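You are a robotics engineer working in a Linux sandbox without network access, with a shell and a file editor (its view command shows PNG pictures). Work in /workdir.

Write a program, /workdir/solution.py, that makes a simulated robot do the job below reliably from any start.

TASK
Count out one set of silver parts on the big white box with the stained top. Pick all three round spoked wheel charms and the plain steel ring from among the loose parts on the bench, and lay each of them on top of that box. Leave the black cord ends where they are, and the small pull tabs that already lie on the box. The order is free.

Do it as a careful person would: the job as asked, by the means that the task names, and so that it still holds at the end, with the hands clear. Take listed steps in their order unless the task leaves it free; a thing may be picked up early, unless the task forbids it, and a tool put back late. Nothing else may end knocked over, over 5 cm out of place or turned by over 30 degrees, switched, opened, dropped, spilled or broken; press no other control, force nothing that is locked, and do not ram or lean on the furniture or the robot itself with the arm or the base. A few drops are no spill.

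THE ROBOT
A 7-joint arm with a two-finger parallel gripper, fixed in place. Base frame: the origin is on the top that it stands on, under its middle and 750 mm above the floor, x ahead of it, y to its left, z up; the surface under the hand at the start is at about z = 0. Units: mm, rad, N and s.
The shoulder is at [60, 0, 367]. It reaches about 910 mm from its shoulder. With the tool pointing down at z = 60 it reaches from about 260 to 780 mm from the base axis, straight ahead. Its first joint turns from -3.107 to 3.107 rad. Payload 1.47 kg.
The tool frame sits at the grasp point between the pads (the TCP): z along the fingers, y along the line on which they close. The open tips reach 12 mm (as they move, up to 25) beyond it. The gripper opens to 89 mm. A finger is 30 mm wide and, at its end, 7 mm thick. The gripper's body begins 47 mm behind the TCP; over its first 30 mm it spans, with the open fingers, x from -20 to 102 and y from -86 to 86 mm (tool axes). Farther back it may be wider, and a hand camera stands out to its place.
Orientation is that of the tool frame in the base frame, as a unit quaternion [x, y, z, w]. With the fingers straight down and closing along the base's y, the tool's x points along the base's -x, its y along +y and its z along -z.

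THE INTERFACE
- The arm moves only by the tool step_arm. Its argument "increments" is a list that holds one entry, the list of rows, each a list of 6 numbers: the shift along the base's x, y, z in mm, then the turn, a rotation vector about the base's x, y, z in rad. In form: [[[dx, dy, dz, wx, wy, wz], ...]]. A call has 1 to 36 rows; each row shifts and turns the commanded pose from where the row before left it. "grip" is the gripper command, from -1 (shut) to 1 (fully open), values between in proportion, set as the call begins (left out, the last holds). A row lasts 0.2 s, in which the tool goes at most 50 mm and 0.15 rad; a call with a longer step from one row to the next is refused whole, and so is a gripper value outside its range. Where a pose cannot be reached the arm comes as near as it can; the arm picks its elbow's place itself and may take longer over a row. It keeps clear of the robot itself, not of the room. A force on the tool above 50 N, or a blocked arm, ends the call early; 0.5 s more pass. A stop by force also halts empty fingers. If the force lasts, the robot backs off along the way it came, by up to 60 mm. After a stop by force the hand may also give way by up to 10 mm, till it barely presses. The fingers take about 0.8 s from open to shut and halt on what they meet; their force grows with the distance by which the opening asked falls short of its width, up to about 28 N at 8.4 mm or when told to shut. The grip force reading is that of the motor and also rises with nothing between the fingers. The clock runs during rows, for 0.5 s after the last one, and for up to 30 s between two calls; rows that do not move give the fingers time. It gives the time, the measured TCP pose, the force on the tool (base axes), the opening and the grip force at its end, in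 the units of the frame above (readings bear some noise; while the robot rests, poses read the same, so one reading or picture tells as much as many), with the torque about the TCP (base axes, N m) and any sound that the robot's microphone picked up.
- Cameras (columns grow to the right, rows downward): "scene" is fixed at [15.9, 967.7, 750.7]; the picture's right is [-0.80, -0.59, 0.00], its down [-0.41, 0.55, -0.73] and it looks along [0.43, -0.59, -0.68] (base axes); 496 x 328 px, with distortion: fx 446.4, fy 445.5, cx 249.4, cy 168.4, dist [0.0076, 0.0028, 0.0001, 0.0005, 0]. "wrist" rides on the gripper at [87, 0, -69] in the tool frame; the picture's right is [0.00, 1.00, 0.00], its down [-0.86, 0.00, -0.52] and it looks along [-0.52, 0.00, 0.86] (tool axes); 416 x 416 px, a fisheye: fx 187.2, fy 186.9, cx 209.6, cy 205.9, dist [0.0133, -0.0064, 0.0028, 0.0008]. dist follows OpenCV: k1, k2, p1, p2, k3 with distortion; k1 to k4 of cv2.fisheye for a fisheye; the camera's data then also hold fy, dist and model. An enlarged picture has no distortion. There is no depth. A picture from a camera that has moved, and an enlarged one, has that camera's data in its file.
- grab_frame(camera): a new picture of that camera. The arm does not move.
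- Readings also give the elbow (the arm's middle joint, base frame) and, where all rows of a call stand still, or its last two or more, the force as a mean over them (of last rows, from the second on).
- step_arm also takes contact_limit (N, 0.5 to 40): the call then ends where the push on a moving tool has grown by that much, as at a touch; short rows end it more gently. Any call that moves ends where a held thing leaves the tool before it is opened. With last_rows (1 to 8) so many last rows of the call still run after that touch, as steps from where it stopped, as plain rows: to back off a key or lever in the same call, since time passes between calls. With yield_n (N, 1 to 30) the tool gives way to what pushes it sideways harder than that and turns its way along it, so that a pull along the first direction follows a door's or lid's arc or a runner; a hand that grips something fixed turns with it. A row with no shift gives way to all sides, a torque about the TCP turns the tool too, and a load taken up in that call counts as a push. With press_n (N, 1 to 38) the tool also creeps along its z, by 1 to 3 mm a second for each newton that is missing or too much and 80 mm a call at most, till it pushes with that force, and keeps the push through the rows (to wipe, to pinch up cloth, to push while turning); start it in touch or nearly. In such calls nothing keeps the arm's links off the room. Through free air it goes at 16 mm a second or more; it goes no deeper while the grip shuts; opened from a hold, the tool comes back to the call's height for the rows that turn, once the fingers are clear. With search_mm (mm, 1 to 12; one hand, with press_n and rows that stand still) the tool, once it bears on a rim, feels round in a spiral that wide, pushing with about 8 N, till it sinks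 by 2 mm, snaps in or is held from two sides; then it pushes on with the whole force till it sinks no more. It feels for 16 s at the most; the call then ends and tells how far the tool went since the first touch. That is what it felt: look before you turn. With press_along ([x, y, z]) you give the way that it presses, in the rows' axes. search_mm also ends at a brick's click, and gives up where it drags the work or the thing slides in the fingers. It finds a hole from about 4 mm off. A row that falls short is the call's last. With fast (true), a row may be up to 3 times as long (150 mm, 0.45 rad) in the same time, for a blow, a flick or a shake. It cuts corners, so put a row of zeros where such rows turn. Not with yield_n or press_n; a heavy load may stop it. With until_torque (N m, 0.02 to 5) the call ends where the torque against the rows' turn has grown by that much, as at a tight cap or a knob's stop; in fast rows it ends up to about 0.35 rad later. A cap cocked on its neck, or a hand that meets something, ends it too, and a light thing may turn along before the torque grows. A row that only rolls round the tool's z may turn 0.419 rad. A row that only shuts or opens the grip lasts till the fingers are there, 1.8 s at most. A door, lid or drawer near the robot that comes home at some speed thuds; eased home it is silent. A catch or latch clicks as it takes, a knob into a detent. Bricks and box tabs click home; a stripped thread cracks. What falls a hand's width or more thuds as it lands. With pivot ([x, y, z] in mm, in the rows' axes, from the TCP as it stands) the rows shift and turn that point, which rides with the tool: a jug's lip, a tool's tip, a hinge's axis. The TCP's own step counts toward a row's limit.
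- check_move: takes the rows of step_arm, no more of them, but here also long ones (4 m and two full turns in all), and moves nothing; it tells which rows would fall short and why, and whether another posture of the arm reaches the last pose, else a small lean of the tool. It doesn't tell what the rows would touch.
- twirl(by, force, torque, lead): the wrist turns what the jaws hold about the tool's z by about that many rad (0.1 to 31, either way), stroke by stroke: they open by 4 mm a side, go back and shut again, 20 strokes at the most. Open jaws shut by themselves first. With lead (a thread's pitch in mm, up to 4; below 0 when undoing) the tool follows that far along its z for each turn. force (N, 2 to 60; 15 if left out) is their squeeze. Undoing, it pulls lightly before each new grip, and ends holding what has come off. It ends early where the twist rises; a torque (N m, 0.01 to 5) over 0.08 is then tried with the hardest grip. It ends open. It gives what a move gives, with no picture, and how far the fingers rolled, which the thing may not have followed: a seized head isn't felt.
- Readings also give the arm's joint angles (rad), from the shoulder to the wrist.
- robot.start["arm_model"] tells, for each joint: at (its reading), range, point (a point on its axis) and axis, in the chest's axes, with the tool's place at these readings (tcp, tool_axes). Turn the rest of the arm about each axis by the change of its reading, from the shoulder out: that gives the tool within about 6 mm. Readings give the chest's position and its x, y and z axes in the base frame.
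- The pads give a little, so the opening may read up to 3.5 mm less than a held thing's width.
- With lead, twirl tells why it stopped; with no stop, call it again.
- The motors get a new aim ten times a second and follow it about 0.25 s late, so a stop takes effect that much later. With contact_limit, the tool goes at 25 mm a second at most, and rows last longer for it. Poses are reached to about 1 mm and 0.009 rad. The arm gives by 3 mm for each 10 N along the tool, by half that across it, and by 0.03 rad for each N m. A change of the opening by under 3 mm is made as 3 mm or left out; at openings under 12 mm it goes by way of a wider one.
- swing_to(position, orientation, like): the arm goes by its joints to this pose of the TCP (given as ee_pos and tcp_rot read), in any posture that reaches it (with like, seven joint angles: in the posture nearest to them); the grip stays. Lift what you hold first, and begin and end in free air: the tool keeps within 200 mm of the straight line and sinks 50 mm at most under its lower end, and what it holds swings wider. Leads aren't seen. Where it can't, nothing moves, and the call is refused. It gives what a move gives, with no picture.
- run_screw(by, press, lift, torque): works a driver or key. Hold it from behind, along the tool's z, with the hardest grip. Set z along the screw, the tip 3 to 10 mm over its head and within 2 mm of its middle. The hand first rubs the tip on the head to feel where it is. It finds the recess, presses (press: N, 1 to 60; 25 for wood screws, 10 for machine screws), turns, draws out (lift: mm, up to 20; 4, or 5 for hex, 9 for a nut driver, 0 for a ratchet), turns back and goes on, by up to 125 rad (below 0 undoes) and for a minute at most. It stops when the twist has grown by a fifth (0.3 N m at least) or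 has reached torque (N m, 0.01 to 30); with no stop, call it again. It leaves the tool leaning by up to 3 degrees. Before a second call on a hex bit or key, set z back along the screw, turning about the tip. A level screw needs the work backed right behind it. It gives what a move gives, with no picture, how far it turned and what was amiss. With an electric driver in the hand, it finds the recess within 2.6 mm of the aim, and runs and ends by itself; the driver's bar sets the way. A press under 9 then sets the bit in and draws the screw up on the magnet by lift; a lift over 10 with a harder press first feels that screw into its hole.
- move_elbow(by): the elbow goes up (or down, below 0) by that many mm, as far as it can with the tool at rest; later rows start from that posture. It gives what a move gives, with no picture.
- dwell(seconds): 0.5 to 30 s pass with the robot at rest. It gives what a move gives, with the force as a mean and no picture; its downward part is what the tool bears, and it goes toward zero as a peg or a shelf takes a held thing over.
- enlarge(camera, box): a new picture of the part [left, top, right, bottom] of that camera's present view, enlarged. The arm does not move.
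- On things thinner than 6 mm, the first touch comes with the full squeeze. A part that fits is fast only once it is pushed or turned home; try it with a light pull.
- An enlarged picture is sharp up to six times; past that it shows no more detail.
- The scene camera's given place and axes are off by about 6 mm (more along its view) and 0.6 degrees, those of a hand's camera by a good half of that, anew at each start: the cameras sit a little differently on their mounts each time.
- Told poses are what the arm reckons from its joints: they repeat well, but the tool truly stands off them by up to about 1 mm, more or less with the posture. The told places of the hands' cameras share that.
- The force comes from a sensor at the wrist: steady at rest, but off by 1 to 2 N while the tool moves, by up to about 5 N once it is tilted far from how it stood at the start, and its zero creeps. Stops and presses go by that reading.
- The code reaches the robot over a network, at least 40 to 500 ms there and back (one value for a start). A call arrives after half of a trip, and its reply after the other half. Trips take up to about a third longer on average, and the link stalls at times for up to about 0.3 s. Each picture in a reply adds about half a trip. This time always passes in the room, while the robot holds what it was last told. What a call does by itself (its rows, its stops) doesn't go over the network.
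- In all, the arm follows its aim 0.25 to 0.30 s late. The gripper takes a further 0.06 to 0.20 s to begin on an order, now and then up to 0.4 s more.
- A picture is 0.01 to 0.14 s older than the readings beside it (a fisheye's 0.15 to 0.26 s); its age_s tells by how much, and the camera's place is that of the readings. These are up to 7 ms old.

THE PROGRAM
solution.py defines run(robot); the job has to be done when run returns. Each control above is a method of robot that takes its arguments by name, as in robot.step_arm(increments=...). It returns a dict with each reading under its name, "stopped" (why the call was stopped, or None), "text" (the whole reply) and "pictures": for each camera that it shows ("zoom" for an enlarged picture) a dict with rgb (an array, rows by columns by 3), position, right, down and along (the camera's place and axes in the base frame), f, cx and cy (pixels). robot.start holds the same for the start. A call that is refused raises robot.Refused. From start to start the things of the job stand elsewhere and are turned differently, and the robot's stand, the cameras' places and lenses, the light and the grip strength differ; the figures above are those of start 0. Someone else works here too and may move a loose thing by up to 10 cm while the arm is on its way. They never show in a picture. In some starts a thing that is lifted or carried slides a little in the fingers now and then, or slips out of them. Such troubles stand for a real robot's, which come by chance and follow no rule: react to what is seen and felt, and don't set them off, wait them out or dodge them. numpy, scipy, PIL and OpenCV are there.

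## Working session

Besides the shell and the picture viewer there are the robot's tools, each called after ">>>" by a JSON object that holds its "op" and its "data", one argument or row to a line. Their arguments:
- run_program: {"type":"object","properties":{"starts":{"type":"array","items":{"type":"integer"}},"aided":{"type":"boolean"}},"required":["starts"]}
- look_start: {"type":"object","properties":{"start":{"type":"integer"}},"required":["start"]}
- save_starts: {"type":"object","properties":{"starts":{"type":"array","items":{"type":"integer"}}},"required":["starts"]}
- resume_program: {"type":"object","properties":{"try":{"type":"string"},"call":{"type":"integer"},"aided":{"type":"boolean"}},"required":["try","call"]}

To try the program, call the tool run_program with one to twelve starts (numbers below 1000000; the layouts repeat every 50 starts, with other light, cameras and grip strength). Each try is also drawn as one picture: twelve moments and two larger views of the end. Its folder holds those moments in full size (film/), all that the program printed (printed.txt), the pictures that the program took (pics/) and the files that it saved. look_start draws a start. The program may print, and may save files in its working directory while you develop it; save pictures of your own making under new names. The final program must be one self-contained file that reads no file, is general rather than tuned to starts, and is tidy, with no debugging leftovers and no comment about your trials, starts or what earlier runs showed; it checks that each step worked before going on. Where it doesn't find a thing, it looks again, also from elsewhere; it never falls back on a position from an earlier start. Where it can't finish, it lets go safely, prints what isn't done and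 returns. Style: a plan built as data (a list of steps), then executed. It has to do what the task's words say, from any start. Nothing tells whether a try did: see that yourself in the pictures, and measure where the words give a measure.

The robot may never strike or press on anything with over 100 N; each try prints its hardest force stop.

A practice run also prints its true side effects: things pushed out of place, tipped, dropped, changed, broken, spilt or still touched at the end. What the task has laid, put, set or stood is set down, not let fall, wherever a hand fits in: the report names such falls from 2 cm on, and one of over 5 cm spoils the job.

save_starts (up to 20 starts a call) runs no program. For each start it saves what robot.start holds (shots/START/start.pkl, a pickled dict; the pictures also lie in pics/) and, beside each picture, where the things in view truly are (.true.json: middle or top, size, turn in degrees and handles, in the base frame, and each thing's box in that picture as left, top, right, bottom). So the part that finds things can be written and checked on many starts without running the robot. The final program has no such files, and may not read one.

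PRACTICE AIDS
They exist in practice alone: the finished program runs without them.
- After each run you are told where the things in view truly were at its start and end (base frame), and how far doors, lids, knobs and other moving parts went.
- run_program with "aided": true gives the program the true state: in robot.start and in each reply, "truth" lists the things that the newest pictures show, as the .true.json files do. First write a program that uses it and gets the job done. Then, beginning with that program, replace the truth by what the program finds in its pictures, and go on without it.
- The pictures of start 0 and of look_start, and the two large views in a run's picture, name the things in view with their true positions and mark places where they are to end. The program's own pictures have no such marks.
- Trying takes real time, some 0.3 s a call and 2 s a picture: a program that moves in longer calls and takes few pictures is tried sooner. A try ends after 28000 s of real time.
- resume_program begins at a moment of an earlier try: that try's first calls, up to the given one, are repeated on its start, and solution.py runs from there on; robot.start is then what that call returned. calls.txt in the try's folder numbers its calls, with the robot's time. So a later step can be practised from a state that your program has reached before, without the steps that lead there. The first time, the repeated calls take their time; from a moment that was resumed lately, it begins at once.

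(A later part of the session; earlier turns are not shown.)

View /workdir/runs/056_start7049/film.png

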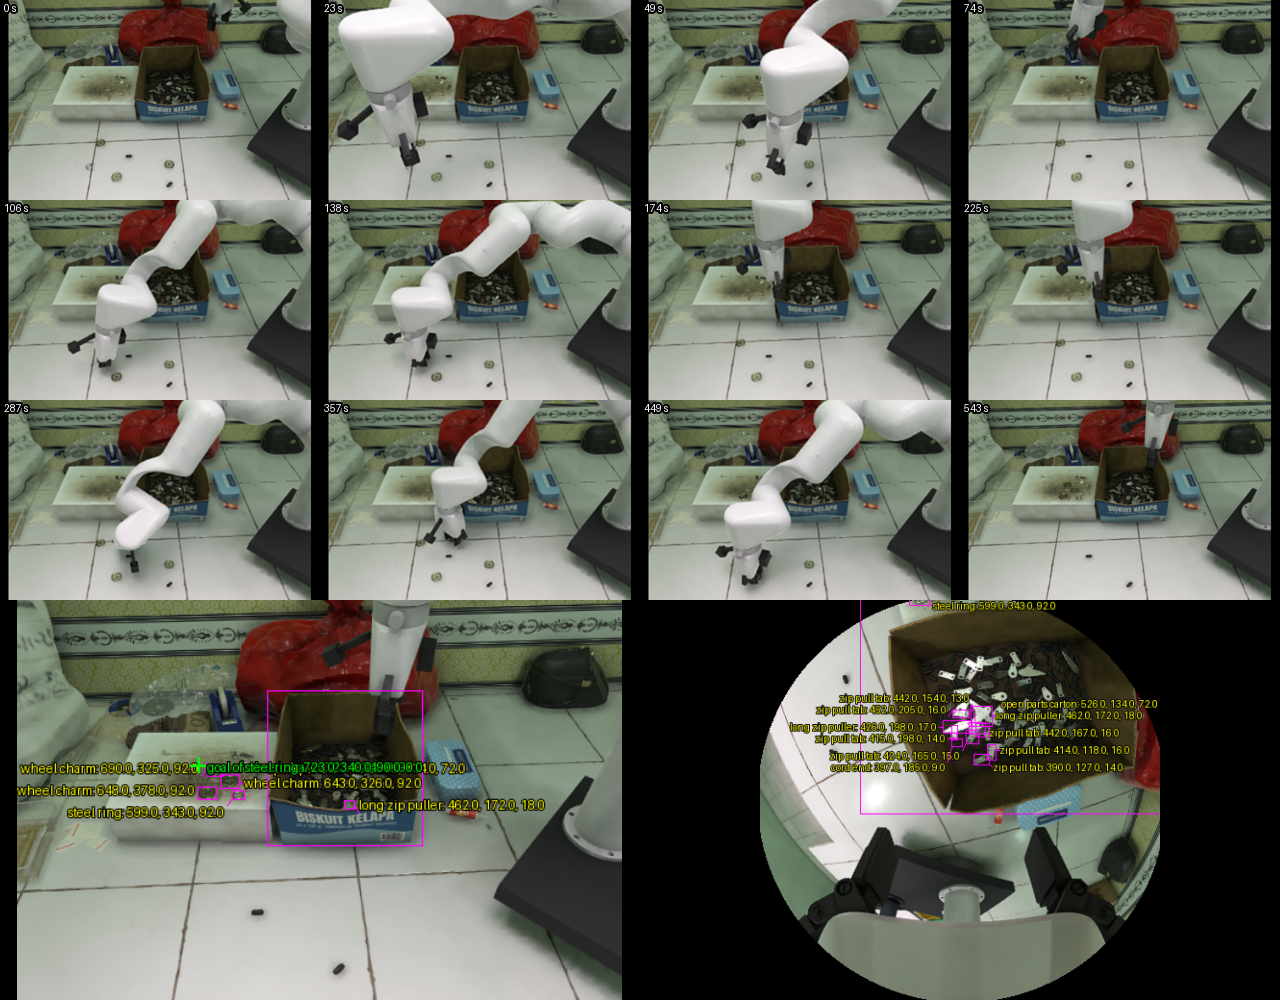

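```bash
cd /workdir; sed -n 1,420p solution.py
```

```text
"""Lay the three wheel charms and the steel ring on top of the stained white box.

Lengths are in mm and angles in rad, in the base frame. A hand pose is the array
[x, y, z, yaw, lean]: the middle of the fingertips, the heading of the hand's camera side,
and how far the fingers point out towards that side.
"""
from collections import namedtuple
from copy import copy
from functools import lru_cache, partial
from itertools import cycle, islice, product

import cv2
import numpy as np
from scipy import ndimage, optimize
from scipy.spatial.transform import Rotation

CHARM, RING, CORD_END = "wheel charm", "steel ring", "cord end"
WANTED = {RING: 1, CHARM: 3}
RADIUS = {CHARM: 16.5, RING: 11.5, CORD_END: 12.0}
LEAST_SCORE = {CHARM: 0.33, RING: 0.42}
PART_HEIGHT = 4.0
BENCH, BOX_TOP = 0.0, 90.0
BOX_SIZE = np.array([300.0, 240.0])
BOX_BORDER = 15.0          # parts have to lie wholly inside this border of the top
CLUTTER_HEIGHT = 145.0     # taken for whatever is neither bare bench nor the box
CLUTTER_OVERHANG = 0.45    # how far its walls may lean out unseen, for each mm of height
LAYER_STEP = 55.0          # the clutter is mapped at the bench and at two heights this far apart

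SHOULDER = np.array([60.0, 0.0, 367.0])
WRIST_REACH = 642.0
WRIST_BACK, WRIST_ASIDE = 270.7, 76.0  # the wrist joint's place from the fingertips
WRIST_ROOM = 120.0, 55.0   # beside and below it, for the forearm
MAX_TWIST = 2.8
STRIDE, TURN = 46.0, 0.13  # in one row
FULL_GAP = 88.9
TIP = 24.0                 # from the TCP to the fingertips
HALF_FINGER = 15.0
CAMERA_OFFSET = 87.0       # from the fingers' axis
TRAVEL_HEIGHT = 180.0
SURVEY_HEIGHT = 260.0
BOX_VIEW_HEIGHT = 300.0
LOOKOUT_HEIGHT = 340.0
LOOKOUT_BEARINGS = (-1.2, -0.4, 0.4, 1.2)
NEAR = 25.0                # height of the last look before a touch
LIFT = 16.0                # parts are carried this low, so that a slip does no harm
BRUSH_HEIGHT = 13.0        # above all that lies flat, below the top of a part that stands on its edge
WALL_ZONE = 25.0           # nearer to the box than this, no finger gets behind such a part
PATCH = 145.0              # the radius of bench that one look takes in
SEARCH_RANGE = 480.0       # from the box, by way of bare bench
GRASP_PLAY, RELEASE_PLAY = 14.0, 10.0
PULL_GAP = 2 * RADIUS[CHARM] + GRASP_PLAY
LEANS = np.radians([15, 20, 25, 30, 36, 44, 52, 60])  # for working with the fingertips near a wall or far out
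PRESS_GAP = {CHARM: 0.0, RING: 12.0}             # a ring is slid by one fingertip in its hole, since two would wedge
PRESS_ASIDE = {CHARM: [0.0], RING: [-9.5, 9.5]}  # from the middle of the hand to what bears on the part
CALIBRATION_STANCES = [(-2.3, (0, 0)), (-0.8, (0, 110)), (-0.8, (0, -110)),  # twist, and shift in the hand's axes
                       (0.8, (80, 0)), (0.8, (-110, 0)), (2.3, (0, 0))]

Thing = namedtuple("Thing", "kind xy level score")
Step = namedtuple("Step", "name act done tries vital", defaults=[False])
# The gap kept from walls, the share of unseen overhang allowed for, and the least height for passing over small things
Care = namedtuple("Care", "margin overhang headroom", defaults=[6.0, 1.0, LIFT + PART_HEIGHT])
ROOMY, WARY, TIGHT, BY_FEEL, OVER_THINGS = Care(20.0), Care(), Care(2.0), Care(-2.0, 0.25), Care(headroom=LIFT - 2)


class Setback(Exception):
    """A move or a look did not turn out as it should have."""


# ---------------------------------------------------------------- geometry

def length(vectors):
    return np.linalg.norm(vectors, axis=-1)


def heading(angle):
    return np.stack([np.cos(angle), np.sin(angle)], -1)


def turned(angle):
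    return np.array([heading(angle), heading(angle + np.pi / 2)]).T


def around(count):
    return heading(np.arange(count) * 2 * np.pi / count)


def azimuth(xy):
    return np.arctan2(xy[..., 1] - SHOULDER[1], xy[..., 0] - SHOULDER[0])


def stretch(xy):
    return length(xy[..., :2] - SHOULDER[:2])


def at_height(xy, z):
    return np.concatenate([xy, np.full(xy.shape[:-1] + (1,), z)], -1)


def outside_box(box, xy):
    """How far these points lie outside the box's outline; negative inside it."""
    beyond = np.abs((xy - box[:2]) @ turned(box[2])) - BOX_SIZE / 2
    return length(np.maximum(beyond, 0)) + np.minimum(beyond.max(-1), 0)


def nearest_wall(box, xy):
    """The point on the box's outline that is nearest to xy, and the direction in which that wall faces."""
    offset = (xy - box[:2]) @ turned(box[2])
    side = (np.abs(offset) - BOX_SIZE / 2).argmax()
    shares = (offset / (BOX_SIZE / 2)).clip(-1, 1)
    shares[side] = np.sign(shares[side])
    return box_points(box, shares), shares[side] * turned(box[2])[:, side]


def box_points(box, shares):
    """Points of the box's top, given as shares from -1 to 1 of its length and width."""
    return box[:2] + (np.asarray(shares) * BOX_SIZE / 2) @ turned(box[2]).T


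def tool_axes(poses):
    """The tool's x, y and z axes as columns."""
    c, s = np.cos(poses[..., 3]), np.sin(poses[..., 3])
    up, out = np.cos(poses[..., 4]), np.sin(poses[..., 4])
    rows = [[c * up, s, c * out], [s * up, -c, s * out], [out, 0 * c, -up]]
    return np.stack([np.stack(row, -1) for row in rows], -2)


def resting(xy, level, yaw, lean=0.0):
    """The pose in which the fingertips just touch that level."""
    return np.array([*xy, level + HALF_FINGER * abs(np.sin(lean)), yaw, lean])


def shifted(poses, xy=(0, 0), up=0.0):
    return poses + [*xy, up, 0, 0]


def backed(poses, height):
    """The poses drawn back along the fingers, though never on a shallow slope, until they are at least that high."""
    fingers = tool_axes(poses)[..., 2]
    run = -fingers[..., :2] / np.maximum(-fingers[..., 2:], length(fingers[..., :2])[..., None] / 0.6)
    rise = np.maximum(height - poses[..., 2:3], 0)
    return np.concatenate([poses[..., :2] + run * rise, poses[..., 2:3] + rise, poses[..., 3:]], -1)


def sampled(poses, step, turn):
    path = [poses[0]]
    for a, b in zip(poses, poses[1:]):
        count = int(max(length((b - a)[:3]) / step, length((b - a)[3:]) / turn)) + 1
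        path.extend(np.linspace(a, b, count + 1)[1:])


def wrist_place(poses):
    fingers = tool_axes(poses)[..., 2]
    outward = at_height(heading(azimuth(poses)), 0.0)
    outward -= fingers * (outward * fingers).sum(-1, keepdims=True)
    return poses[..., :3] - WRIST_BACK * fingers - WRIST_ASIDE * outward / length(outward)[..., None]


def in_reach(poses):
    wrist = wrist_place(poses)
    return ((length(wrist - SHOULDER) <= WRIST_REACH) & (stretch(wrist) >= 130)
            & (np.abs(poses[..., 3] - azimuth(poses)) <= MAX_TWIST))


def drawn_in(pose):
    """The pose, moved towards the shoulder until it is well within reach."""
    outward = heading(azimuth(pose))
    while stretch(pose) > 500 and not in_reach(shifted(pose, 10 * outward)):
        pose = shifted(pose, -10 * outward)
    return pose


def viewpoint(xy, height, twist=0.0, lean=0.0):
    """The pose within reach that comes nearest to holding the fingertips above xy."""
    pose = np.array([*xy, height, azimuth(xy) + twist, lean])
    return drawn_in(shifted(pose, heading(azimuth(xy)) * max(300 - stretch(xy), 0)))


@lru_cache
def hand_skin(gap, load):
    """Points on the hand, and on a held disc of radius load, in tool axes from the fingertips."""
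    half, knuckle = gap / 2, 62 + 0.27 * gap
    fingers = [(0, 15, half + 7, 6), (12, 15, half + 9, 10), (25, 17, half + 20, 14),
               (38, 20, (half + 20 + knuckle) / 2, 14), (50, 20, knuckle, 14), (70, 20, knuckle, 14)]
    cuts = [(depth, -wide, wide, side * half, side * outer, pitch)
            for depth, wide, outer, pitch in fingers for side in (1, -1)]
    cuts += [(depth, back, front, -wide, wide, 18) for depth, back, front, wide in
             [(54, -25, 25, 52), (80, -31, 31, 52), (105, -37, 37, 52), (140, -37, 37, 52), (174, -55, 55, 55),
              (101, -58, -37, 25), (139, -58, -37, 25), (69, 72, 107, 14), (93, 37, 107, 14), (117, 37, 107, 14)]]
    points = [(x, y, -depth) for depth, x0, x1, y0, y1, pitch in cuts
              for x in np.linspace(x0, x1, int(abs(x1 - x0) / pitch) + 2)
              for y in np.linspace(y0, y1, int(abs(y1 - y0) / pitch) + 2) if x in (x0, x1) or y in (y0, y1)]
    return np.vstack([points, at_height(load * around(12), -PART_HEIGHT / 2)])


# ---------------------------------------------------------------- pictures

class Grid:
    """A level square of cells; the first index runs along x, the second along y."""

    def __init__(self, centre, half, pitch):
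        self.pitch = pitch
        self.corner = np.asarray(centre, float) - half
        steps = np.arange(0.0, 2 * half + pitch / 2, pitch)
        self.xy = self.corner + np.stack(np.meshgrid(steps, steps, indexing="ij"), -1)

    def read(self, layer, xy):
        at = (np.asarray(xy) - self.corner) / self.pitch
        return ndimage.map_coordinates(layer, at.reshape(-1, 2).T, order=1, mode="nearest").reshape(at.shape[:-1])

    def distance(self, mask):
        """Each cell's distance from the mask; negative inside it."""
        return (ndimage.distance_transform_edt(~mask) - ndimage.distance_transform_edt(mask)) * self.pitch

    def morph(self, mask, operation, radius):
        size = 2 * round(radius / self.pitch) + 1
        disc = cv2.getStructuringElement(cv2.MORPH_ELLIPSE, (size, size))
        return cv2.morphologyEx(mask.astype(np.uint8), operation, disc) > 0


class View:
    """A picture and its camera, corrected by a mounting error (shift and turn in the camera's axes)."""

    def __init__(self, picture, mount_error=np.zeros(6), mask_hand=False):
        self.picture, self.mask_hand = picture, mask_hand
        axes = np.array([picture[k] for k in ("right", "down", "along")], float).T
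        self.place = picture["position"] + axes @ mount_error[:3]
        self.axes = axes @ Rotation.from_rotvec(mount_error[3:]).as_matrix()

    def swung(self, pivot, turn):
        """The same picture as if its camera had been swung about the pivot by that rotation vector."""
        view, rotation = copy(self), Rotation.from_rotvec(turn).as_matrix()
        view.place, view.axes = pivot + rotation @ (self.place - pivot), rotation @ self.axes
        return view

    def local(self, points):
        return (points - self.place) @ self.axes

    def on_level(self, local, z):
        ray = self.axes @ local
        return (self.place + ray * (z - self.place[2]) / ray[2])[:2]

    def moved_along_rays(self, xy, z, new_z):
        return self.place[:2] + (xy - self.place[:2]) * (self.place[2] - new_z) / (self.place[2] - z)

    def pixels(self, local):
        camera = self.picture
        side = length(local[..., :2]) + 1e-9
        k = camera.get("dist", np.zeros(4))
        if camera.get("model") == "fisheye":
            r = np.arctan2(side, local[..., 2])
            r = r * np.polyval([k[3], k[2], k[1], k[0], 1], r * r)
        else:
            r = side / np.maximum(local[..., 2], 1e-3)
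            r = r * np.polyval([k[1], k[0], 1], np.minimum(r * r, 2))
        focal = [camera["f"], camera.get("fy", camera["f"])]
        return local[..., :2] * (r / side)[..., None] * focal + [camera["cx"], camera["cy"]]

    def shows(self, points):
        local = self.local(points)
        uv = self.pixels(local)
        seen = ((uv >= 1) & (uv <= np.array(self.picture["rgb"].shape[1::-1]) - 2)).all(-1)
        seen &= local[..., 2] > 0.5 * length(local)
        return seen & (local[..., 1] < 0.06 * local[..., 2]) if self.mask_hand else seen

    def from_above(self, grid, z):
        """The level z as seen from straight above, and which of its cells the picture shows."""
        points = at_height(grid.xy, z)
        uv = self.pixels(self.local(points)).clip(-9, 9999).astype(np.float32)
        top = cv2.remap(self.picture["rgb"].astype(np.float32), uv, None, cv2.INTER_LINEAR,
                        borderMode=cv2.BORDER_REPLICATE)
        return top + 4, self.shows(points)


def white_balanced(top, seen):
    shade = top.mean(-1)
    return top / np.median(top[seen & (shade >= np.percentile(shade[seen], 60))], axis=0)


def edge_field(top, pitch, blur, faint):
    """Edge directions as doubled angles, of length near 1 wherever the contrast per mm beats faint."""
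    gx, gy = np.gradient(cv2.GaussianBlur(np.log(top), (0, 0), blur / pitch), pitch, axis=(0, 1))
    field = ((gx + 1j * gy) ** 2).mean(-1)
    return field / (np.abs(field) + faint ** 2)


def match(layer, kernel):
    """The mean agreement of the layer with the kernel laid on each cell."""
    kernel = kernel / np.abs(kernel).sum()
    sides = (np.real, np.imag) if np.iscomplexobj(layer) else (np.real,)
    return sum(cv2.filter2D(side(layer).astype(np.float32), -1, side(kernel).astype(np.float32),
                            borderType=cv2.BORDER_CONSTANT) for side in sides)


def distinct(things):
    """One finding for each place: a charm's rim or a cord end's outline can also pass for a ring."""
    kept = []
    for thing in sorted(things, key=lambda thing: ((CHARM, CORD_END, RING).index(thing.kind), -thing.score)):
        if all(length(thing.xy - other.xy) > 15 for other in kept):
            kept.append(thing)
    return kept


def find_parts(view, centre, radius, level):
    """The charms and rings near centre, known by their circular edges and a charm's spokes."""
    grid = Grid(centre, radius + 20, 0.5)
    top, seen = view.from_above(grid, level + PART_HEIGHT / 2)
    field = edge_field(top, grid.pitch, 0.45, 0.03) * seen
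    offset = Grid((0, 0), 18, grid.pitch).xy @ [1, 1j]
    distance, angle = np.abs(offset), np.angle(offset)

    def circling(inner, outer, sectors):
        band = (distance >= inner) & (distance <= outer)
        sector = np.floor((angle + np.pi) / (2 * np.pi) * sectors) % sectors
        each = np.sort([match(field, (band & (sector == k)) * np.exp(2j * angle)) for k in range(sectors)], axis=0)
        return (each.mean(0) + each[:2].mean(0)) / 2

    scores = {CHARM: 0.6 * circling(12, 17.5, 6) - 0.5 * circling(4.5, 9, 1), RING: circling(7.5, 12.2, 6)}
    shade, parts = top.mean(-1), []
    for kind, score in scores.items():
        peaks = (score == ndimage.maximum_filter(score, 25)) & (score > LEAST_SCORE[kind]) & seen
        for peak in zip(*np.nonzero(peaks)):
            away = length(grid.xy - grid.xy[peak])
            is_glare = shade[away < 5].mean() > 1.15 * np.percentile(shade[(away > 14) & (away < 17)], 75)
            if kind == CHARM or not is_glare:
                weight = np.maximum(score - 0.8 * score[peak], 0) * (away < 4)
                parts.append(Thing(kind, np.tensordot(weight, grid.xy, 2) / weight.sum(), level, float(score[peak])))
    return [part for part in distinct(parts) if length(part.xy - centre) <= radius]


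def find_cord_ends(view, centre, radius):
    """The small black lumps on the bench near centre."""
    grid = Grid(centre, radius + 20, 1.0)
    top, seen = view.from_above(grid, BENCH + PART_HEIGHT)
    shade = cv2.GaussianBlur(top.mean(-1), (0, 0), 1)
    dark = grid.morph(seen & (shade < 0.42 * ndimage.grey_closing(shade, 25)), cv2.MORPH_OPEN, 2)
    labels, count = ndimage.label(dark)
    lumps = [grid.xy[labels == k + 1] for k in range(count)]
    return [Thing(CORD_END, cells.mean(0), BENCH, 1.0) for cells in lumps
            if 50 < len(cells) < 500 and length(cells.mean(0) - centre) <= radius]


def find_upright_parts(view, centre, radius):
    """The middle and the facing of each dull oblong near centre that may be a part standing on its edge."""
    grid = Grid(centre, radius + 60, 1.0)
    top, seen = view.from_above(grid, BENCH + BRUSH_HEIGHT)
    shade = cv2.GaussianBlur(top.min(-1), (0, 0), 0.8)
    dark = shade < 0.72 * ndimage.grey_closing(cv2.medianBlur(shade, 5), 35)
    dark &= shade < 0.8 * cv2.medianBlur(shade.clip(0, 255).astype(np.uint8), 51)
    offset, widened = Grid((0, 0), 28, grid.pitch).xy, np.uint8(grid.morph(dark | ~seen, cv2.MORPH_DILATE, 1))
    for normal in around(120)[:60]:  # long straight marks are joints in the bench
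        line = (np.abs(offset @ normal) < 0.5) & (length(offset) <= 28)
        dark &= cv2.morphologyEx(widened, cv2.MORPH_OPEN, np.uint8(line)) == 0
    labels, count = ndimage.label(grid.morph(grid.morph(dark, cv2.MORPH_OPEN, 1), cv2.MORPH_CLOSE, 5))
    for blob in (labels == k + 1 for k in range(count)):
        cells, colour = grid.xy[blob], top[blob].mean(0)
        if len(cells) > 90 and colour.max() < 1.6 * colour.min() and length(cells.mean(0) - centre) <= radius:
            across, along = np.linalg.eigh(np.cov(cells.T))[1].T
            if 22 <= np.ptp(cells @ along) <= 45:
                yield cells.mean(0), across


def find_leaning_parts(view, foot, facing, radius):
    """The parts that stand close before a wall or lean on it: they show as round in planes tilted up against it."""
    pivot, parts = at_height(foot + 10 * facing, BRUSH_HEIGHT), []
    for tilt in np.radians([50, 70, 90]):
        square_on = view.swung(pivot, tilt * np.cross(at_height(facing, 0.0), [0, 0, 1]))
        for part in find_parts(square_on, pivot[:2], radius, pivot[2] - PART_HEIGHT / 2):
            xy = view.on_level(square_on.local(at_height(part.xy, pivot[2])), RADIUS[part.kind] * np.sin(tilt))
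            parts.append(part._replace(xy=xy, level=BENCH))
    return [part for part in distinct(parts) if -4 < (part.xy - foot) @ facing < WALL_ZONE]


def find_tabs(view, box, centre, radius):
    """Points of the box's top that are greyer or far sharper than the stain around them."""
    grid = Grid(centre, radius, 1.0)
    top, seen = view.from_above(grid, BOX_TOP + 1)
    brown = cv2.GaussianBlur(np.log(top[..., 0] / top[..., 2]), (0, 0), 2)[::2, ::2]
    gx, gy = np.gradient(cv2.GaussianBlur(np.log(top.mean(-1)), (0, 0), 0.8))
    sharp = np.sqrt(cv2.GaussianBlur(gx ** 2 + gy ** 2, (0, 0), 2.5))[::2, ::2]
    tab = (ndimage.median_filter(brown, 17) - brown > 0.07) | (sharp > 2.4 * ndimage.median_filter(sharp, 17) + 0.01)
    tab &= (seen & (outside_box(box, grid.xy) < -BOX_BORDER))[::2, ::2]
    return grid.xy[::2, ::2][ndimage.binary_opening(tab, np.ones((2, 2)))]


def find_bare_bench(view, grid, box):
    """The cells in which this view shows pale, colourless bench, or only a small thing lying on it."""
    top, seen = view.from_above(grid, BENCH)
    seen &= length(grid.xy - view.place[:2]) < 1.6 * view.place[2]
    for z in np.linspace(BENCH, BOX_TOP, 5):
        seen &= outside_box(box, view.moved_along_rays(grid.xy, BENCH, z)) > 0
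    top = white_balanced(top, seen)
    shade = top.mean(-1)
    tint = top / shade[..., None] - 1
    bare = seen & (shade > 0.42) & (length(tint) < 0.13) & (tint[..., 2] - tint[..., 0] < 0.17 * shade)
    bare = grid.morph(grid.morph(bare, cv2.MORPH_OPEN, 12), cv2.MORPH_CLOSE, 20)
    return grid.morph(bare, cv2.MORPH_OPEN, 32)


def spot_box(view, centre, radius):
    """The pose (x, y, turn) of a white rectangle of the box's size with a darker, brownish middle, or None."""
    grid = Grid(centre, radius, 6.0)
    top, seen = view.from_above(grid, BOX_TOP)
    top = white_balanced(top, seen)
    shade = top.mean(-1)
    tint = top / shade[..., None] - 1
    brown = (tint[..., 0] - tint[..., 2]).clip(-0.3, 0.3)
    pale = seen & (shade > 0.3) & (length(tint) < 0.33)
    field = edge_field(top, grid.pitch, 4.0, 0.006) * seen
    offset = Grid((0, 0), 180, grid.pitch).xy
    candidates = []
    for turn in np.radians(np.arange(0, 180, 3)):
        beyond = np.abs(offset @ turned(turn)) - BOX_SIZE / 2
        out = beyond.max(-1)
        edges = (np.abs(out) < 5) * np.where(beyond[..., 0] > beyond[..., 1], 1, -1) * np.exp(2j * turn)
        middle, rim = out < -65, (out < -8) & (out > -35)
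        contrast = middle / middle.sum() - rim / rim.sum()
        stain = (match(brown, contrast) / 0.05).clip(0, 1) * (match(shade, -contrast) / 0.075).clip(0, 1)
        score = match(field, edges).clip(0) * stain * match(pale, out < -8) ** 4
        best = np.unravel_index(score.argmax(), score.shape)
```

```bash
cd /workdir; sed -n 420,800p solution.py
```

```text
        best = np.unravel_index(score.argmax(), score.shape)
        candidates.append((score[best], np.array([*grid.xy[best], turn])))
    score, box = max(candidates, key=lambda candidate: candidate[0])
    return box if score > 0.38 else None


def fit_box(view, guess):
    """The guess moved onto the edges of the box's top, or None unless all four of them show."""
    grid = Grid(guess[:2], 240, 1.0)
    top, seen = view.from_above(grid, BOX_TOP)
    field = ndimage.gaussian_filter(edge_field(top, grid.pitch, 1.2, 0.02) * seen, 1.2)
    normals, offsets, shifts = around(4), np.arange(-40, 41), np.arange(-30, 30.1, 0.5)
    outline = normals[:, None] + np.linspace(-0.88, 0.88, 60)[:, None] * normals[:, None, ::-1]
    lines = outline + offsets[:, None, None, None] * normals[:, None] / (BOX_SIZE / 2)
    fits = []
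    for turn in guess[2] + np.radians(np.arange(-5, 5.1, 0.2)):
        across = np.exp(2j * turn) * (normals @ [1, 1j])[:, None] ** 2
        profiles = (grid.read(field, box_points(np.r_[guess[:2], turn], lines)) * across.conj()).real.mean(-1).T
        for scale in np.linspace(0.94, 1.06, 25):  # an error in the camera's height changes the apparent size
            grown = (scale - 1) * BOX_SIZE / 2
            pairs = np.array([[np.interp(grown[k] + side * shifts, offsets, profiles[k + 1 - side]) for side in (1, -1)]
                              for k in (0, 1)])
            best = pairs.sum(1).argmax(1)
            middle = guess[:2] + turned(turn) @ shifts[best]
            fits.append((pairs[(0, 1), :, best], np.r_[view.place[:2] + (middle - view.place[:2]) / scale, turn]))
    support, box = max(fits, key=lambda fit: fit[0].sum())
    return box if support.min() > 0.15 and support.mean() > 0.45 else None


def fit_mount(sightings):
    """The hand camera's mounting error that makes sightings (picture, ray, z) of one point agree, and their spread."""
    def scatter(error):
        places = np.array([View(picture, error).on_level(ray, z) for picture, ray, z in sightings])
        return (places - places.mean(0)).ravel()

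    usual = np.array([3.0, 3.0, 6.0, 0.006, 0.006, 0.006])
    error = optimize.least_squares(lambda e: np.r_[scatter(e) / 0.5, e / usual], np.zeros(6), x_scale=usual).x
    return error, np.abs(scatter(error)).max()


# ---------------------------------------------------------------- what is known, and the moves it allows

class World:
    def __init__(self):
        self.grid = Grid(SHOULDER[:2], 1000, 4.0)
        self.mount_error = None
        self.box = None
        self.bench_pictures = []
        self.bare = np.zeros(self.grid.xy.shape[:2], bool)
        self.layers = np.zeros(self.bare.shape + (3,))
        self.searched = np.zeros_like(self.bare)
        self.things = []
        self.tabs = np.empty((0, 2))
        self.presses = []

    def hand_view(self, picture, mask_hand=True):
        return View(picture, np.zeros(6) if self.mount_error is None else self.mount_error, mask_hand)

    def map_bench(self, picture):
        """Redraw the bare bench and the clutter from the latest wide pictures; what a camera saw through is free."""
        grid = self.grid
        self.bench_pictures = [*self.bench_pictures, picture][-12:]
        views = [self.hand_view(each) for each in self.bench_pictures]
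        masks = [find_bare_bench(view, grid, self.box) for view in views]
        under_parts = [length(grid.xy - part.xy) < RADIUS[part.kind] + 2
                       for part in self.things if part.level == BENCH and part.kind in WANTED]
        self.bare = np.any(masks + under_parts, 0)
        from_box = outside_box(self.box, grid.xy)
        layers = [grid.distance(grid.morph(~self.bare & (from_box > 16), cv2.MORPH_OPEN, 8))]
        for z in (LAYER_STEP, 2 * LAYER_STEP):
            clutter = (layers[0] < CLUTTER_OVERHANG * z) & (from_box > 3)
            doubtful = clutter & (layers[0] > 0)
            clutter[doubtful] = ~np.any([grid.read(mask * 1.0, view.moved_along_rays(grid.xy[doubtful], z, BENCH)) > 0.7
                                         for view, mask in zip(views, masks)], 0)
            layers.append(grid.distance(clutter))
        self.layers = np.dstack(layers)

    def room(self, xy, z=CLUTTER_HEIGHT):
        """The level distance from the clutter at that height."""
        cells = np.moveaxis((xy - self.grid.corner) / self.grid.pitch, -1, 0)
        at = np.reshape(np.broadcast_arrays(*cells, z / LAYER_STEP), (3, -1))
        return ndimage.map_coordinates(self.layers, at, order=1, mode="nearest").reshape(cells.shape[1:])

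    def note_bench(self, view, centre, radius):
        """Replace what was known of this patch of bench by what the view shows."""
        found = distinct(find_parts(view, centre, radius, BENCH) + find_cord_ends(view, centre, radius))
        found = [thing for thing in found if self.room(thing.xy, BENCH) > 0
                 and outside_box(self.box, thing.xy) > (RADIUS[thing.kind] - 4 if thing.kind in WANTED else 0)]

        def covered(xy):
            return (length(xy - centre) < radius - 10) & view.shows(at_height(xy, BENCH))

        self.things = found + [old for old in self.things if old.level != BENCH or not (
            covered(old.xy) or any(length(old.xy - new.xy) < 20 for new in found))]
        self.searched |= covered(self.grid.xy)
        for part in found:  # a part that seems to reach a little into the box shows where its wall really is
            overlap = RADIUS[part.kind] - outside_box(self.box, part.xy)
            if part.kind in WANTED and overlap > 0:
                self.box[:2] -= overlap * nearest_wall(self.box, part.xy)[1]

    def note_box_top(self, views):
        """Replace what was known of the box's top by what these (view, centre, radius) show."""
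        self.things = [thing for thing in self.things if thing.level == BENCH]
        parts = [part for view, centre, radius in views for part in find_parts(view, centre, radius, BOX_TOP)]
        self.things += [part for part in distinct(parts) if outside_box(self.box, part.xy) < 0]
        self.tabs = np.vstack([find_tabs(view, self.box, centre, radius) for view, centre, radius in views])
        for thing in self.things:
            self.tabs = self.tabs[length(self.tabs - thing.xy) > RADIUS[thing.kind] + 6]

    def forget(self, thing):
        self.things = [other for other in self.things if other is not thing]

    def is_laid(self, part):
        return part.level == BOX_TOP and outside_box(self.box, part.xy) <= -RADIUS[part.kind] - BOX_BORDER

    def count_on_box(self):
        return sum(thing.level == BOX_TOP for thing in self.things)

    def has_found_all(self):
        return all(sum(thing.kind == kind for thing in self.things) >= count for kind, count in WANTED.items())

    def has_laid(self, kind, count):
        return sum(thing.kind == kind and self.is_laid(thing) for thing in self.things) >= count

    def next_patch(self, focus):
        """The middle of the patch of unsearched bench that is most worth a look, or None."""
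        grid, from_box = self.grid, outside_box(self.box, self.grid.xy)
        near_box = ndimage.binary_dilation(from_box < 100, np.ones((3, 3)), int((SEARCH_RANGE - 100) / grid.pitch),
                                           mask=self.bare)
        near_box &= self.bare & (from_box < SEARCH_RANGE) & (stretch(grid.xy) < 850) & (length(grid.xy) > 250)
        left = grid.morph(near_box & ~self.searched, cv2.MORPH_OPEN, 8)
        worth = ndimage.uniform_filter(left * np.exp(-length(grid.xy - focus) / 250), int(200 / grid.pitch))
        worth *= near_box & (self.room(grid.xy, BENCH) > 80) & (from_box > 50) & (grid.distance(left) < 100)
        return grid.xy[np.unravel_index(worth.argmax(), worth.shape)] if left.any() and worth.max() > 1e-5 else None

    def viewing_twist(self, xy, liked):
        """The twist of the hand, near the liked one, at which its camera does not look at xy across a wall."""
        twists = np.linspace(-2.6, 2.6, 15)
        cameras = xy + CAMERA_OFFSET * heading(azimuth(xy) + twists)
        room = np.minimum(self.room(cameras), outside_box(self.box, cameras))
        return twists[(np.minimum(room, 40) - 8 * np.abs(twists - liked)).argmax()]

    def from_others(self, xy, level, part):
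        """How far these points are from all small things on that level but the part."""
        discs = [(*thing.xy, RADIUS[thing.kind]) for thing in self.things if thing.level == level and thing is not part]
        discs = np.array(discs + [(*tab, 2) for tab in self.tabs[::3] if level == BOX_TOP]).reshape(-1, 3)
        return (length(xy[..., None, :] - discs[:, :2]) - discs[:, 2]).min(-1, initial=999)

    def free_bench(self, xy):
        """How far this point of the bench is from everything known to stand or lie on it."""
        return min(self.room(xy, BENCH), outside_box(self.box, xy), self.from_others(xy, BENCH, None))

    def clearance(self, poses, part, gap, load=0.0, care=WARY):
        """The room to spare around the hand in each pose; negative where it is too near something or out of reach."""
        skin = hand_skin(gap, load)
        points = poses[..., None, :3] + skin @ np.swapaxes(tool_axes(poses), -1, -2)
        xy, z = points[..., :2], points[..., 2]
        lowest = z + 1 - np.minimum(-0.3 * skin[:, 2], WARY.margin)  # only the fingertips may touch down
        spare = np.maximum(self.room(xy, z * care.overhang), z - CLUTTER_HEIGHT)
        spare = np.where(lowest < BOX_TOP, np.minimum(spare, outside_box(self.box, xy)), spare) - care.margin
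        for level, height in ((BENCH, care.headroom), (BOX_TOP, PART_HEIGHT + 2)):
            low = (z > level - 2) & (z < level + height)
            spare[low] = np.minimum(spare[low], self.from_others(xy[low], level, part) - 2)
        wrist = wrist_place(poses)
        wrist_is_free = (self.room(wrist[..., :2]) > WRIST_ROOM[0]) | (wrist[..., 2] - CLUTTER_HEIGHT > WRIST_ROOM[1])
        return np.where(in_reach(poses) & wrist_is_free & (lowest.min(-1) > BENCH), spare.min(-1), -99)

    def way_down_clearance(self, poses, level, part, gap, care=WARY):
        """The least clearance on the way down along the fingers to each pose."""
        spare = np.full(len(poses), np.inf)
        for height in (0, 15, 35, 60, 90, 120, TRAVEL_HEIGHT):
            clear = spare > 0
            stage = backed(poses[clear], min(level + height, TRAVEL_HEIGHT))
            spare[clear] = np.minimum(spare[clear], self.clearance(stage, part, gap, care=care))
        return spare

    def plan_grasp(self, part, liked_yaw, care):
        """An upright pose in which the open fingers stand on the bench on both sides of the part, or None."""
        yaws = liked_yaw + np.radians(np.arange(-225, 226, 15))
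        poses = np.array([resting(part.xy, BENCH, yaw) for yaw in yaws])
        spare = self.way_down_clearance(poses, BENCH, part, 2 * RADIUS[part.kind] + GRASP_PLAY, care)
        merit = np.where(spare > 0, np.minimum(spare, 14) - 2.5 * np.abs(yaws - liked_yaw), -np.inf)
        return poses[merit.argmax()] if spare.max() > 0 else None

    def is_free_spot(self, xy, part):
        """Whether the part would lie on the box at these points well inside the border and apart from all else."""
        inside = -outside_box(self.box, xy) - BOX_BORDER
        return (inside >= RADIUS[part.kind] + 6) & (self.from_others(xy, BOX_TOP, part) > RADIUS[part.kind] + 7)

    def plan_lay(self, part):
        """The pose in which to let go of the part on the box, leaning no more than the reach asks, or None."""
        spots = box_points(self.box, Grid((0, 0), 160, 5.0).xy / (BOX_SIZE / 2))
        stances = list(product(np.radians([-30, -15, 0, 15, 30]), np.radians(np.arange(0, 40, 3))))
        poses = np.reshape([resting(xy, BOX_TOP, azimuth(xy) + twist, lean)
                            for xy in spots[self.is_free_spot(spots, part)] for twist, lean in stances], (-1, 5))
        poses = poses[in_reach(poses)]
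        cost = 400 * poses[:, 4] + 20 * np.abs(poses[:, 3] - azimuth(poses)) + 0.5 * length(poses[:, :2] - part.xy)
        poses, gap = poses[cost.argsort()], 2 * RADIUS[part.kind] + RELEASE_PLAY
        for batch in np.array_split(poses, len(poses) // 200 + 1):
            batch = batch[self.way_down_clearance(batch, BOX_TOP, part, gap) > 1]
            if len(batch):
                return batch[0]
        return None

    def fall_risk(self, xy, part):
        """How readily a part that fell here would roll out of reach, up to the clutter or against another thing."""
        runs = np.arange(10.0, 201, 10)
        rays = xy + runs[:, None, None] * around(36)
        harm = (stretch(rays) > 830) + 0.5 * (self.room(rays, BENCH) < 20) + (self.from_others(rays, BENCH, part) < 12)
        harm *= np.cumprod(outside_box(self.box, rays) > 0, axis=0)
        return np.average(harm.mean(1), weights=np.exp(-runs / 80))

    def climbs(self, part, end):
        """Each way up from just over the bench to the end pose, with the harm that a slip on it could do."""
        reaches = np.arange(0.0, 260, 4)
        for way, stand_off in product(around(36), (24, 50, 80)):
            from_box = outside_box(self.box, end[:2] + reaches[:, None] * way)
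            first = (from_box > RADIUS[part.kind] + stand_off).argmax()
            xy, high_way = end[:2] + reaches[first] * way, reaches[first] - reaches[(from_box > 0).argmax()]
            if first and self.room(xy) > 40:
                risk = 0.1 + self.fall_risk(xy, part)
                for run_up, lean in product((0, 20, 40, 60), np.linspace(end[4], max(end[4], 0.5), 3)):
                    crest = shifted(resting(xy, BOX_TOP, end[3], lean), up=LIFT)
                    foot = shifted(crest, run_up * way, up=BENCH - BOX_TOP)
                    yield risk * (60 + high_way + 0.5 * run_up + 60 * (lean - end[4])), [foot, crest, end]

    def plan_carry(self, part, grasp, lay):
        """Waypoints that keep the part low over the bench, climb close by the box, and end just over its top."""
        start, end = shifted(grasp, up=LIFT), shifted(lay, up=LIFT)
        radius = RADIUS[part.kind]

        def is_clear(route, care=WARY):
            return self.clearance(sampled(route, 12, 0.12), part, 2 * radius, radius, care).min() > 0

        places = (start[:2] + end[:2]) / 2 + Grid((0, 0), 300, 50.0).xy.reshape(-1, 2)
        detours = [[], *([np.array([*xy, *start[2:]])] for xy in places[self.room(places) > 40])]
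        ranked = sorted(self.climbs(part, end), key=lambda climb: climb[0])
        for care in (WARY, OVER_THINGS):
            climbs = list(islice(((risk, climb) for risk, climb in ranked if is_clear(climb, care)), 8))
            routes = [(risk, [start, *detour, *climb]) for risk, climb in climbs for detour in detours]
            for _, route in sorted(routes, key=lambda route: route[0] + 0.5 * len(sampled(route[1], STRIDE, TURN))):
                if is_clear(route[:-2], care):
                    return route
        return [start, backed(start, TRAVEL_HEIGHT), backed(end, TRAVEL_HEIGHT), end]

    def yaws_at(self, xy):
        """Headings for the hand at this place: square to the box's walls, and all round in small steps."""
        outward = azimuth(xy)
        square_to_box = (self.box[2] - outward + np.arange(4) * np.pi / 2 + np.pi) % (2 * np.pi) - np.pi
        return outward + np.r_[square_to_box, np.radians(np.arange(-156, 157, 12))]

    def plan_topple(self, xy, facing):
        """Where the shut fingertips come down behind a standing part, and the shift that tips it over, or None."""
        ways = sorted((facing, -facing), key=lambda way: -self.free_bench(xy + 25 * way))
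        for way, lean, run_up in product(ways, (0.0, *LEANS), (30, 22, 15, 10)):
            starts = np.array([resting(xy - run_up * way, BENCH + BRUSH_HEIGHT, yaw, side * lean)
                               for yaw, side in product(self.yaws_at(xy), (1, -1))])
            shift = (run_up + 15) * way
            spare = np.min([self.way_down_clearance(poses, BENCH, None, 0.0, TIGHT)
                            for poses in (starts, shifted(starts, up=NEAR), shifted(starts, shift))], 0)
            if spare.max() > 0:
                return starts[spare.argmax()], shift
        return None

    def plan_pull(self, xy):
        """Poses in which the fingers meet the wall astride this place, draw back, and tilt what they hold, or None."""
        foot, facing = nearest_wall(self.box, xy)
        for lean, side, yaw, pull in product(LEANS[1:5], (1, -1), self.yaws_at(xy)[:4], (50, 105)):
            meet = resting(foot + HALF_FINGER * np.cos(lean) * facing, BENCH + 2, yaw, side * lean)
            drawn = shifted(meet, pull * facing, up=4)
            route = [meet, drawn, np.r_[drawn[:4], 0.0]]
            if self.way_down_clearance(sampled(route, 12, 0.12), BENCH, None, PULL_GAP, BY_FEEL).min() > 0:
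                return route
        return None

    def pressing_poses(self, part):
        """Poses in which the low edge of the leaning fingertips bears on the part, and how awkward each is."""
        yaws, off_middles = self.yaws_at(part.xy), np.linspace(0, RADIUS[part.kind] - 7, 4)
        poses, awkward = [], []
        for yaw, lean, side, off_middle, aside in product(yaws, LEANS, (1, -1), off_middles, PRESS_ASIDE[part.kind]):
            xy = part.xy + turned(yaw) @ [side * (HALF_FINGER * np.cos(lean) - off_middle), aside]
            pose = resting(xy, part.level + PART_HEIGHT, yaw, side * lean)
            failed = sum(length((pose - press) * [1, 1, 0, 30, 60]) < 6 for press in self.presses)
            poses.append(pose)
            awkward.append(12 * lean + 0.5 * off_middle + 4 * failed)
        return np.array(poses), np.array(awkward)

    def slide_shifts(self, part):
        """Straight shifts that take the part past all else to a better place, the best first."""
        shifts = (np.arange(20, 161, 20)[:, None, None] * around(24)).reshape(-1, 2)
        goals = part.xy + shifts
        tracks = np.linspace(part.xy, goals, 12)
        room = np.minimum(self.from_others(tracks, part.level, part), np.abs(outside_box(self.box, tracks)))
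        fits = room[2:].min(0) >= np.minimum(room[0], RADIUS[part.kind] + 3)
        cost = 0.2 * length(shifts)
        if part.level == BOX_TOP:
            fits &= self.is_free_spot(goals, part)
        else:
            cost += np.maximum([stretch(goals) - 670, 320 - stretch(goals), 95 - self.room(goals),
                                85 - outside_box(self.box, goals), 45 - self.from_others(goals, BENCH, part)], 0).sum(0)
        return shifts[fits][cost[fits].argsort()][:40]

    def plan_slide(self, part):
        """Where to press on the part with the fingertips and the shift that brings it to a better place, or None."""
        gap, (poses, awkward) = PRESS_GAP[part.kind], self.pressing_poses(part)
        awkward -= np.minimum(self.clearance(poses, part, gap, care=TIGHT), 12)
        pointing = np.sign(poses[:, 4:]) * heading(poses[:, 3])
        for care in (TIGHT, BY_FEEL):
            usable = self.way_down_clearance(poses, part.level, part, gap, care) > 0
            for shift in self.slide_shifts(part):
                cost = awkward + 4 * pointing @ shift / length(shift)  # fingertips pull better than they push
                best = poses[usable][cost[usable].argsort()[:150]]
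                clear = self.way_down_clearance(shifted(best, shift), part.level, part, gap, care) > 0
                for share in np.linspace(0, 1, int(length(shift) / 12) + 2)[1:-1]:
                    clear[clear] = self.clearance(shifted(best[clear], share * shift), part, gap, care=care) > 0
                if clear.any():
                    return best[clear][0], shift
        return None


# ---------------------------------------------------------------- the arm

class Arm:
    def __init__(self, robot):
        self.robot, self.reading = robot, robot.start

    @property
    def rotation(self):
        return Rotation.from_quat(self.reading["tcp_rot"])

    @property
    def pose(self):
        axes = self.rotation.as_matrix()
        tips = self.reading["ee_pos"] + TIP * axes[:, 2]
        yaw = np.arctan2(axes[0, 1], -axes[1, 1])
        full_turns = round((azimuth(tips) - self.reading["joint angles"][6] - yaw) / (2 * np.pi))
        return np.array([*tips, yaw + 2 * np.pi * full_turns, np.arcsin(axes[2, 0])])

    def send(self, rows, **options):
        """Run the rows; returns why they were cut short, or None."""
        for first in range(0, len(rows), 36):
            self.reading = self.robot.step_arm(increments=[rows[first:first + 36].tolist()], **options)
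            if self.reading["stopped"]:
                return self.reading["stopped"]
        return None

    def rows(self, poses, step):
        path = sampled([self.pose, *poses], step, TURN)
        axes = tool_axes(path)
        axes[0] = self.rotation.as_matrix()
        turns = Rotation.from_matrix(axes[1:] @ axes[:-1].transpose(0, 2, 1)).as_rotvec()
        return np.hstack([np.diff(path[:, :3] - TIP * axes[..., 2], axis=0), turns])

    def go(self, *poses, step=STRIDE, **options):
        for waypoints in (poses, poses[-1:]):
            stopped = self.send(self.rows(waypoints, step), **options)
            off = length((self.pose - poses[-1])[:3])
            if stopped or off > 15:
                break
            if off < 5:
                return
        raise Setback(stopped or "the hand did not get there")

    def creep(self, pose):
        """Go slowly, and stop at any touch."""
        self.go(pose, step=5, contact_limit=4)

    def rise(self):
        if self.pose[2] < TRAVEL_HEIGHT - 5:
            self.go(backed(self.pose, TRAVEL_HEIGHT))

    def travel(self, pose):
        """Go up, round the base, and down along the fingers to the pose."""
        self.rise()
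        start, above = self.pose, backed(pose, TRAVEL_HEIGHT)
        arc = np.linspace(start, above, 5)
        arc[:, :2] = SHOULDER[:2] + (np.linspace(stretch(start), stretch(above), 5)[:, None]
                                     * heading(np.linspace(azimuth(start), azimuth(above), 5)))
        self.go(*map(drawn_in, arc[1:-1]), above)
        if pose[2] < above[2]:
            self.creep(pose)
```

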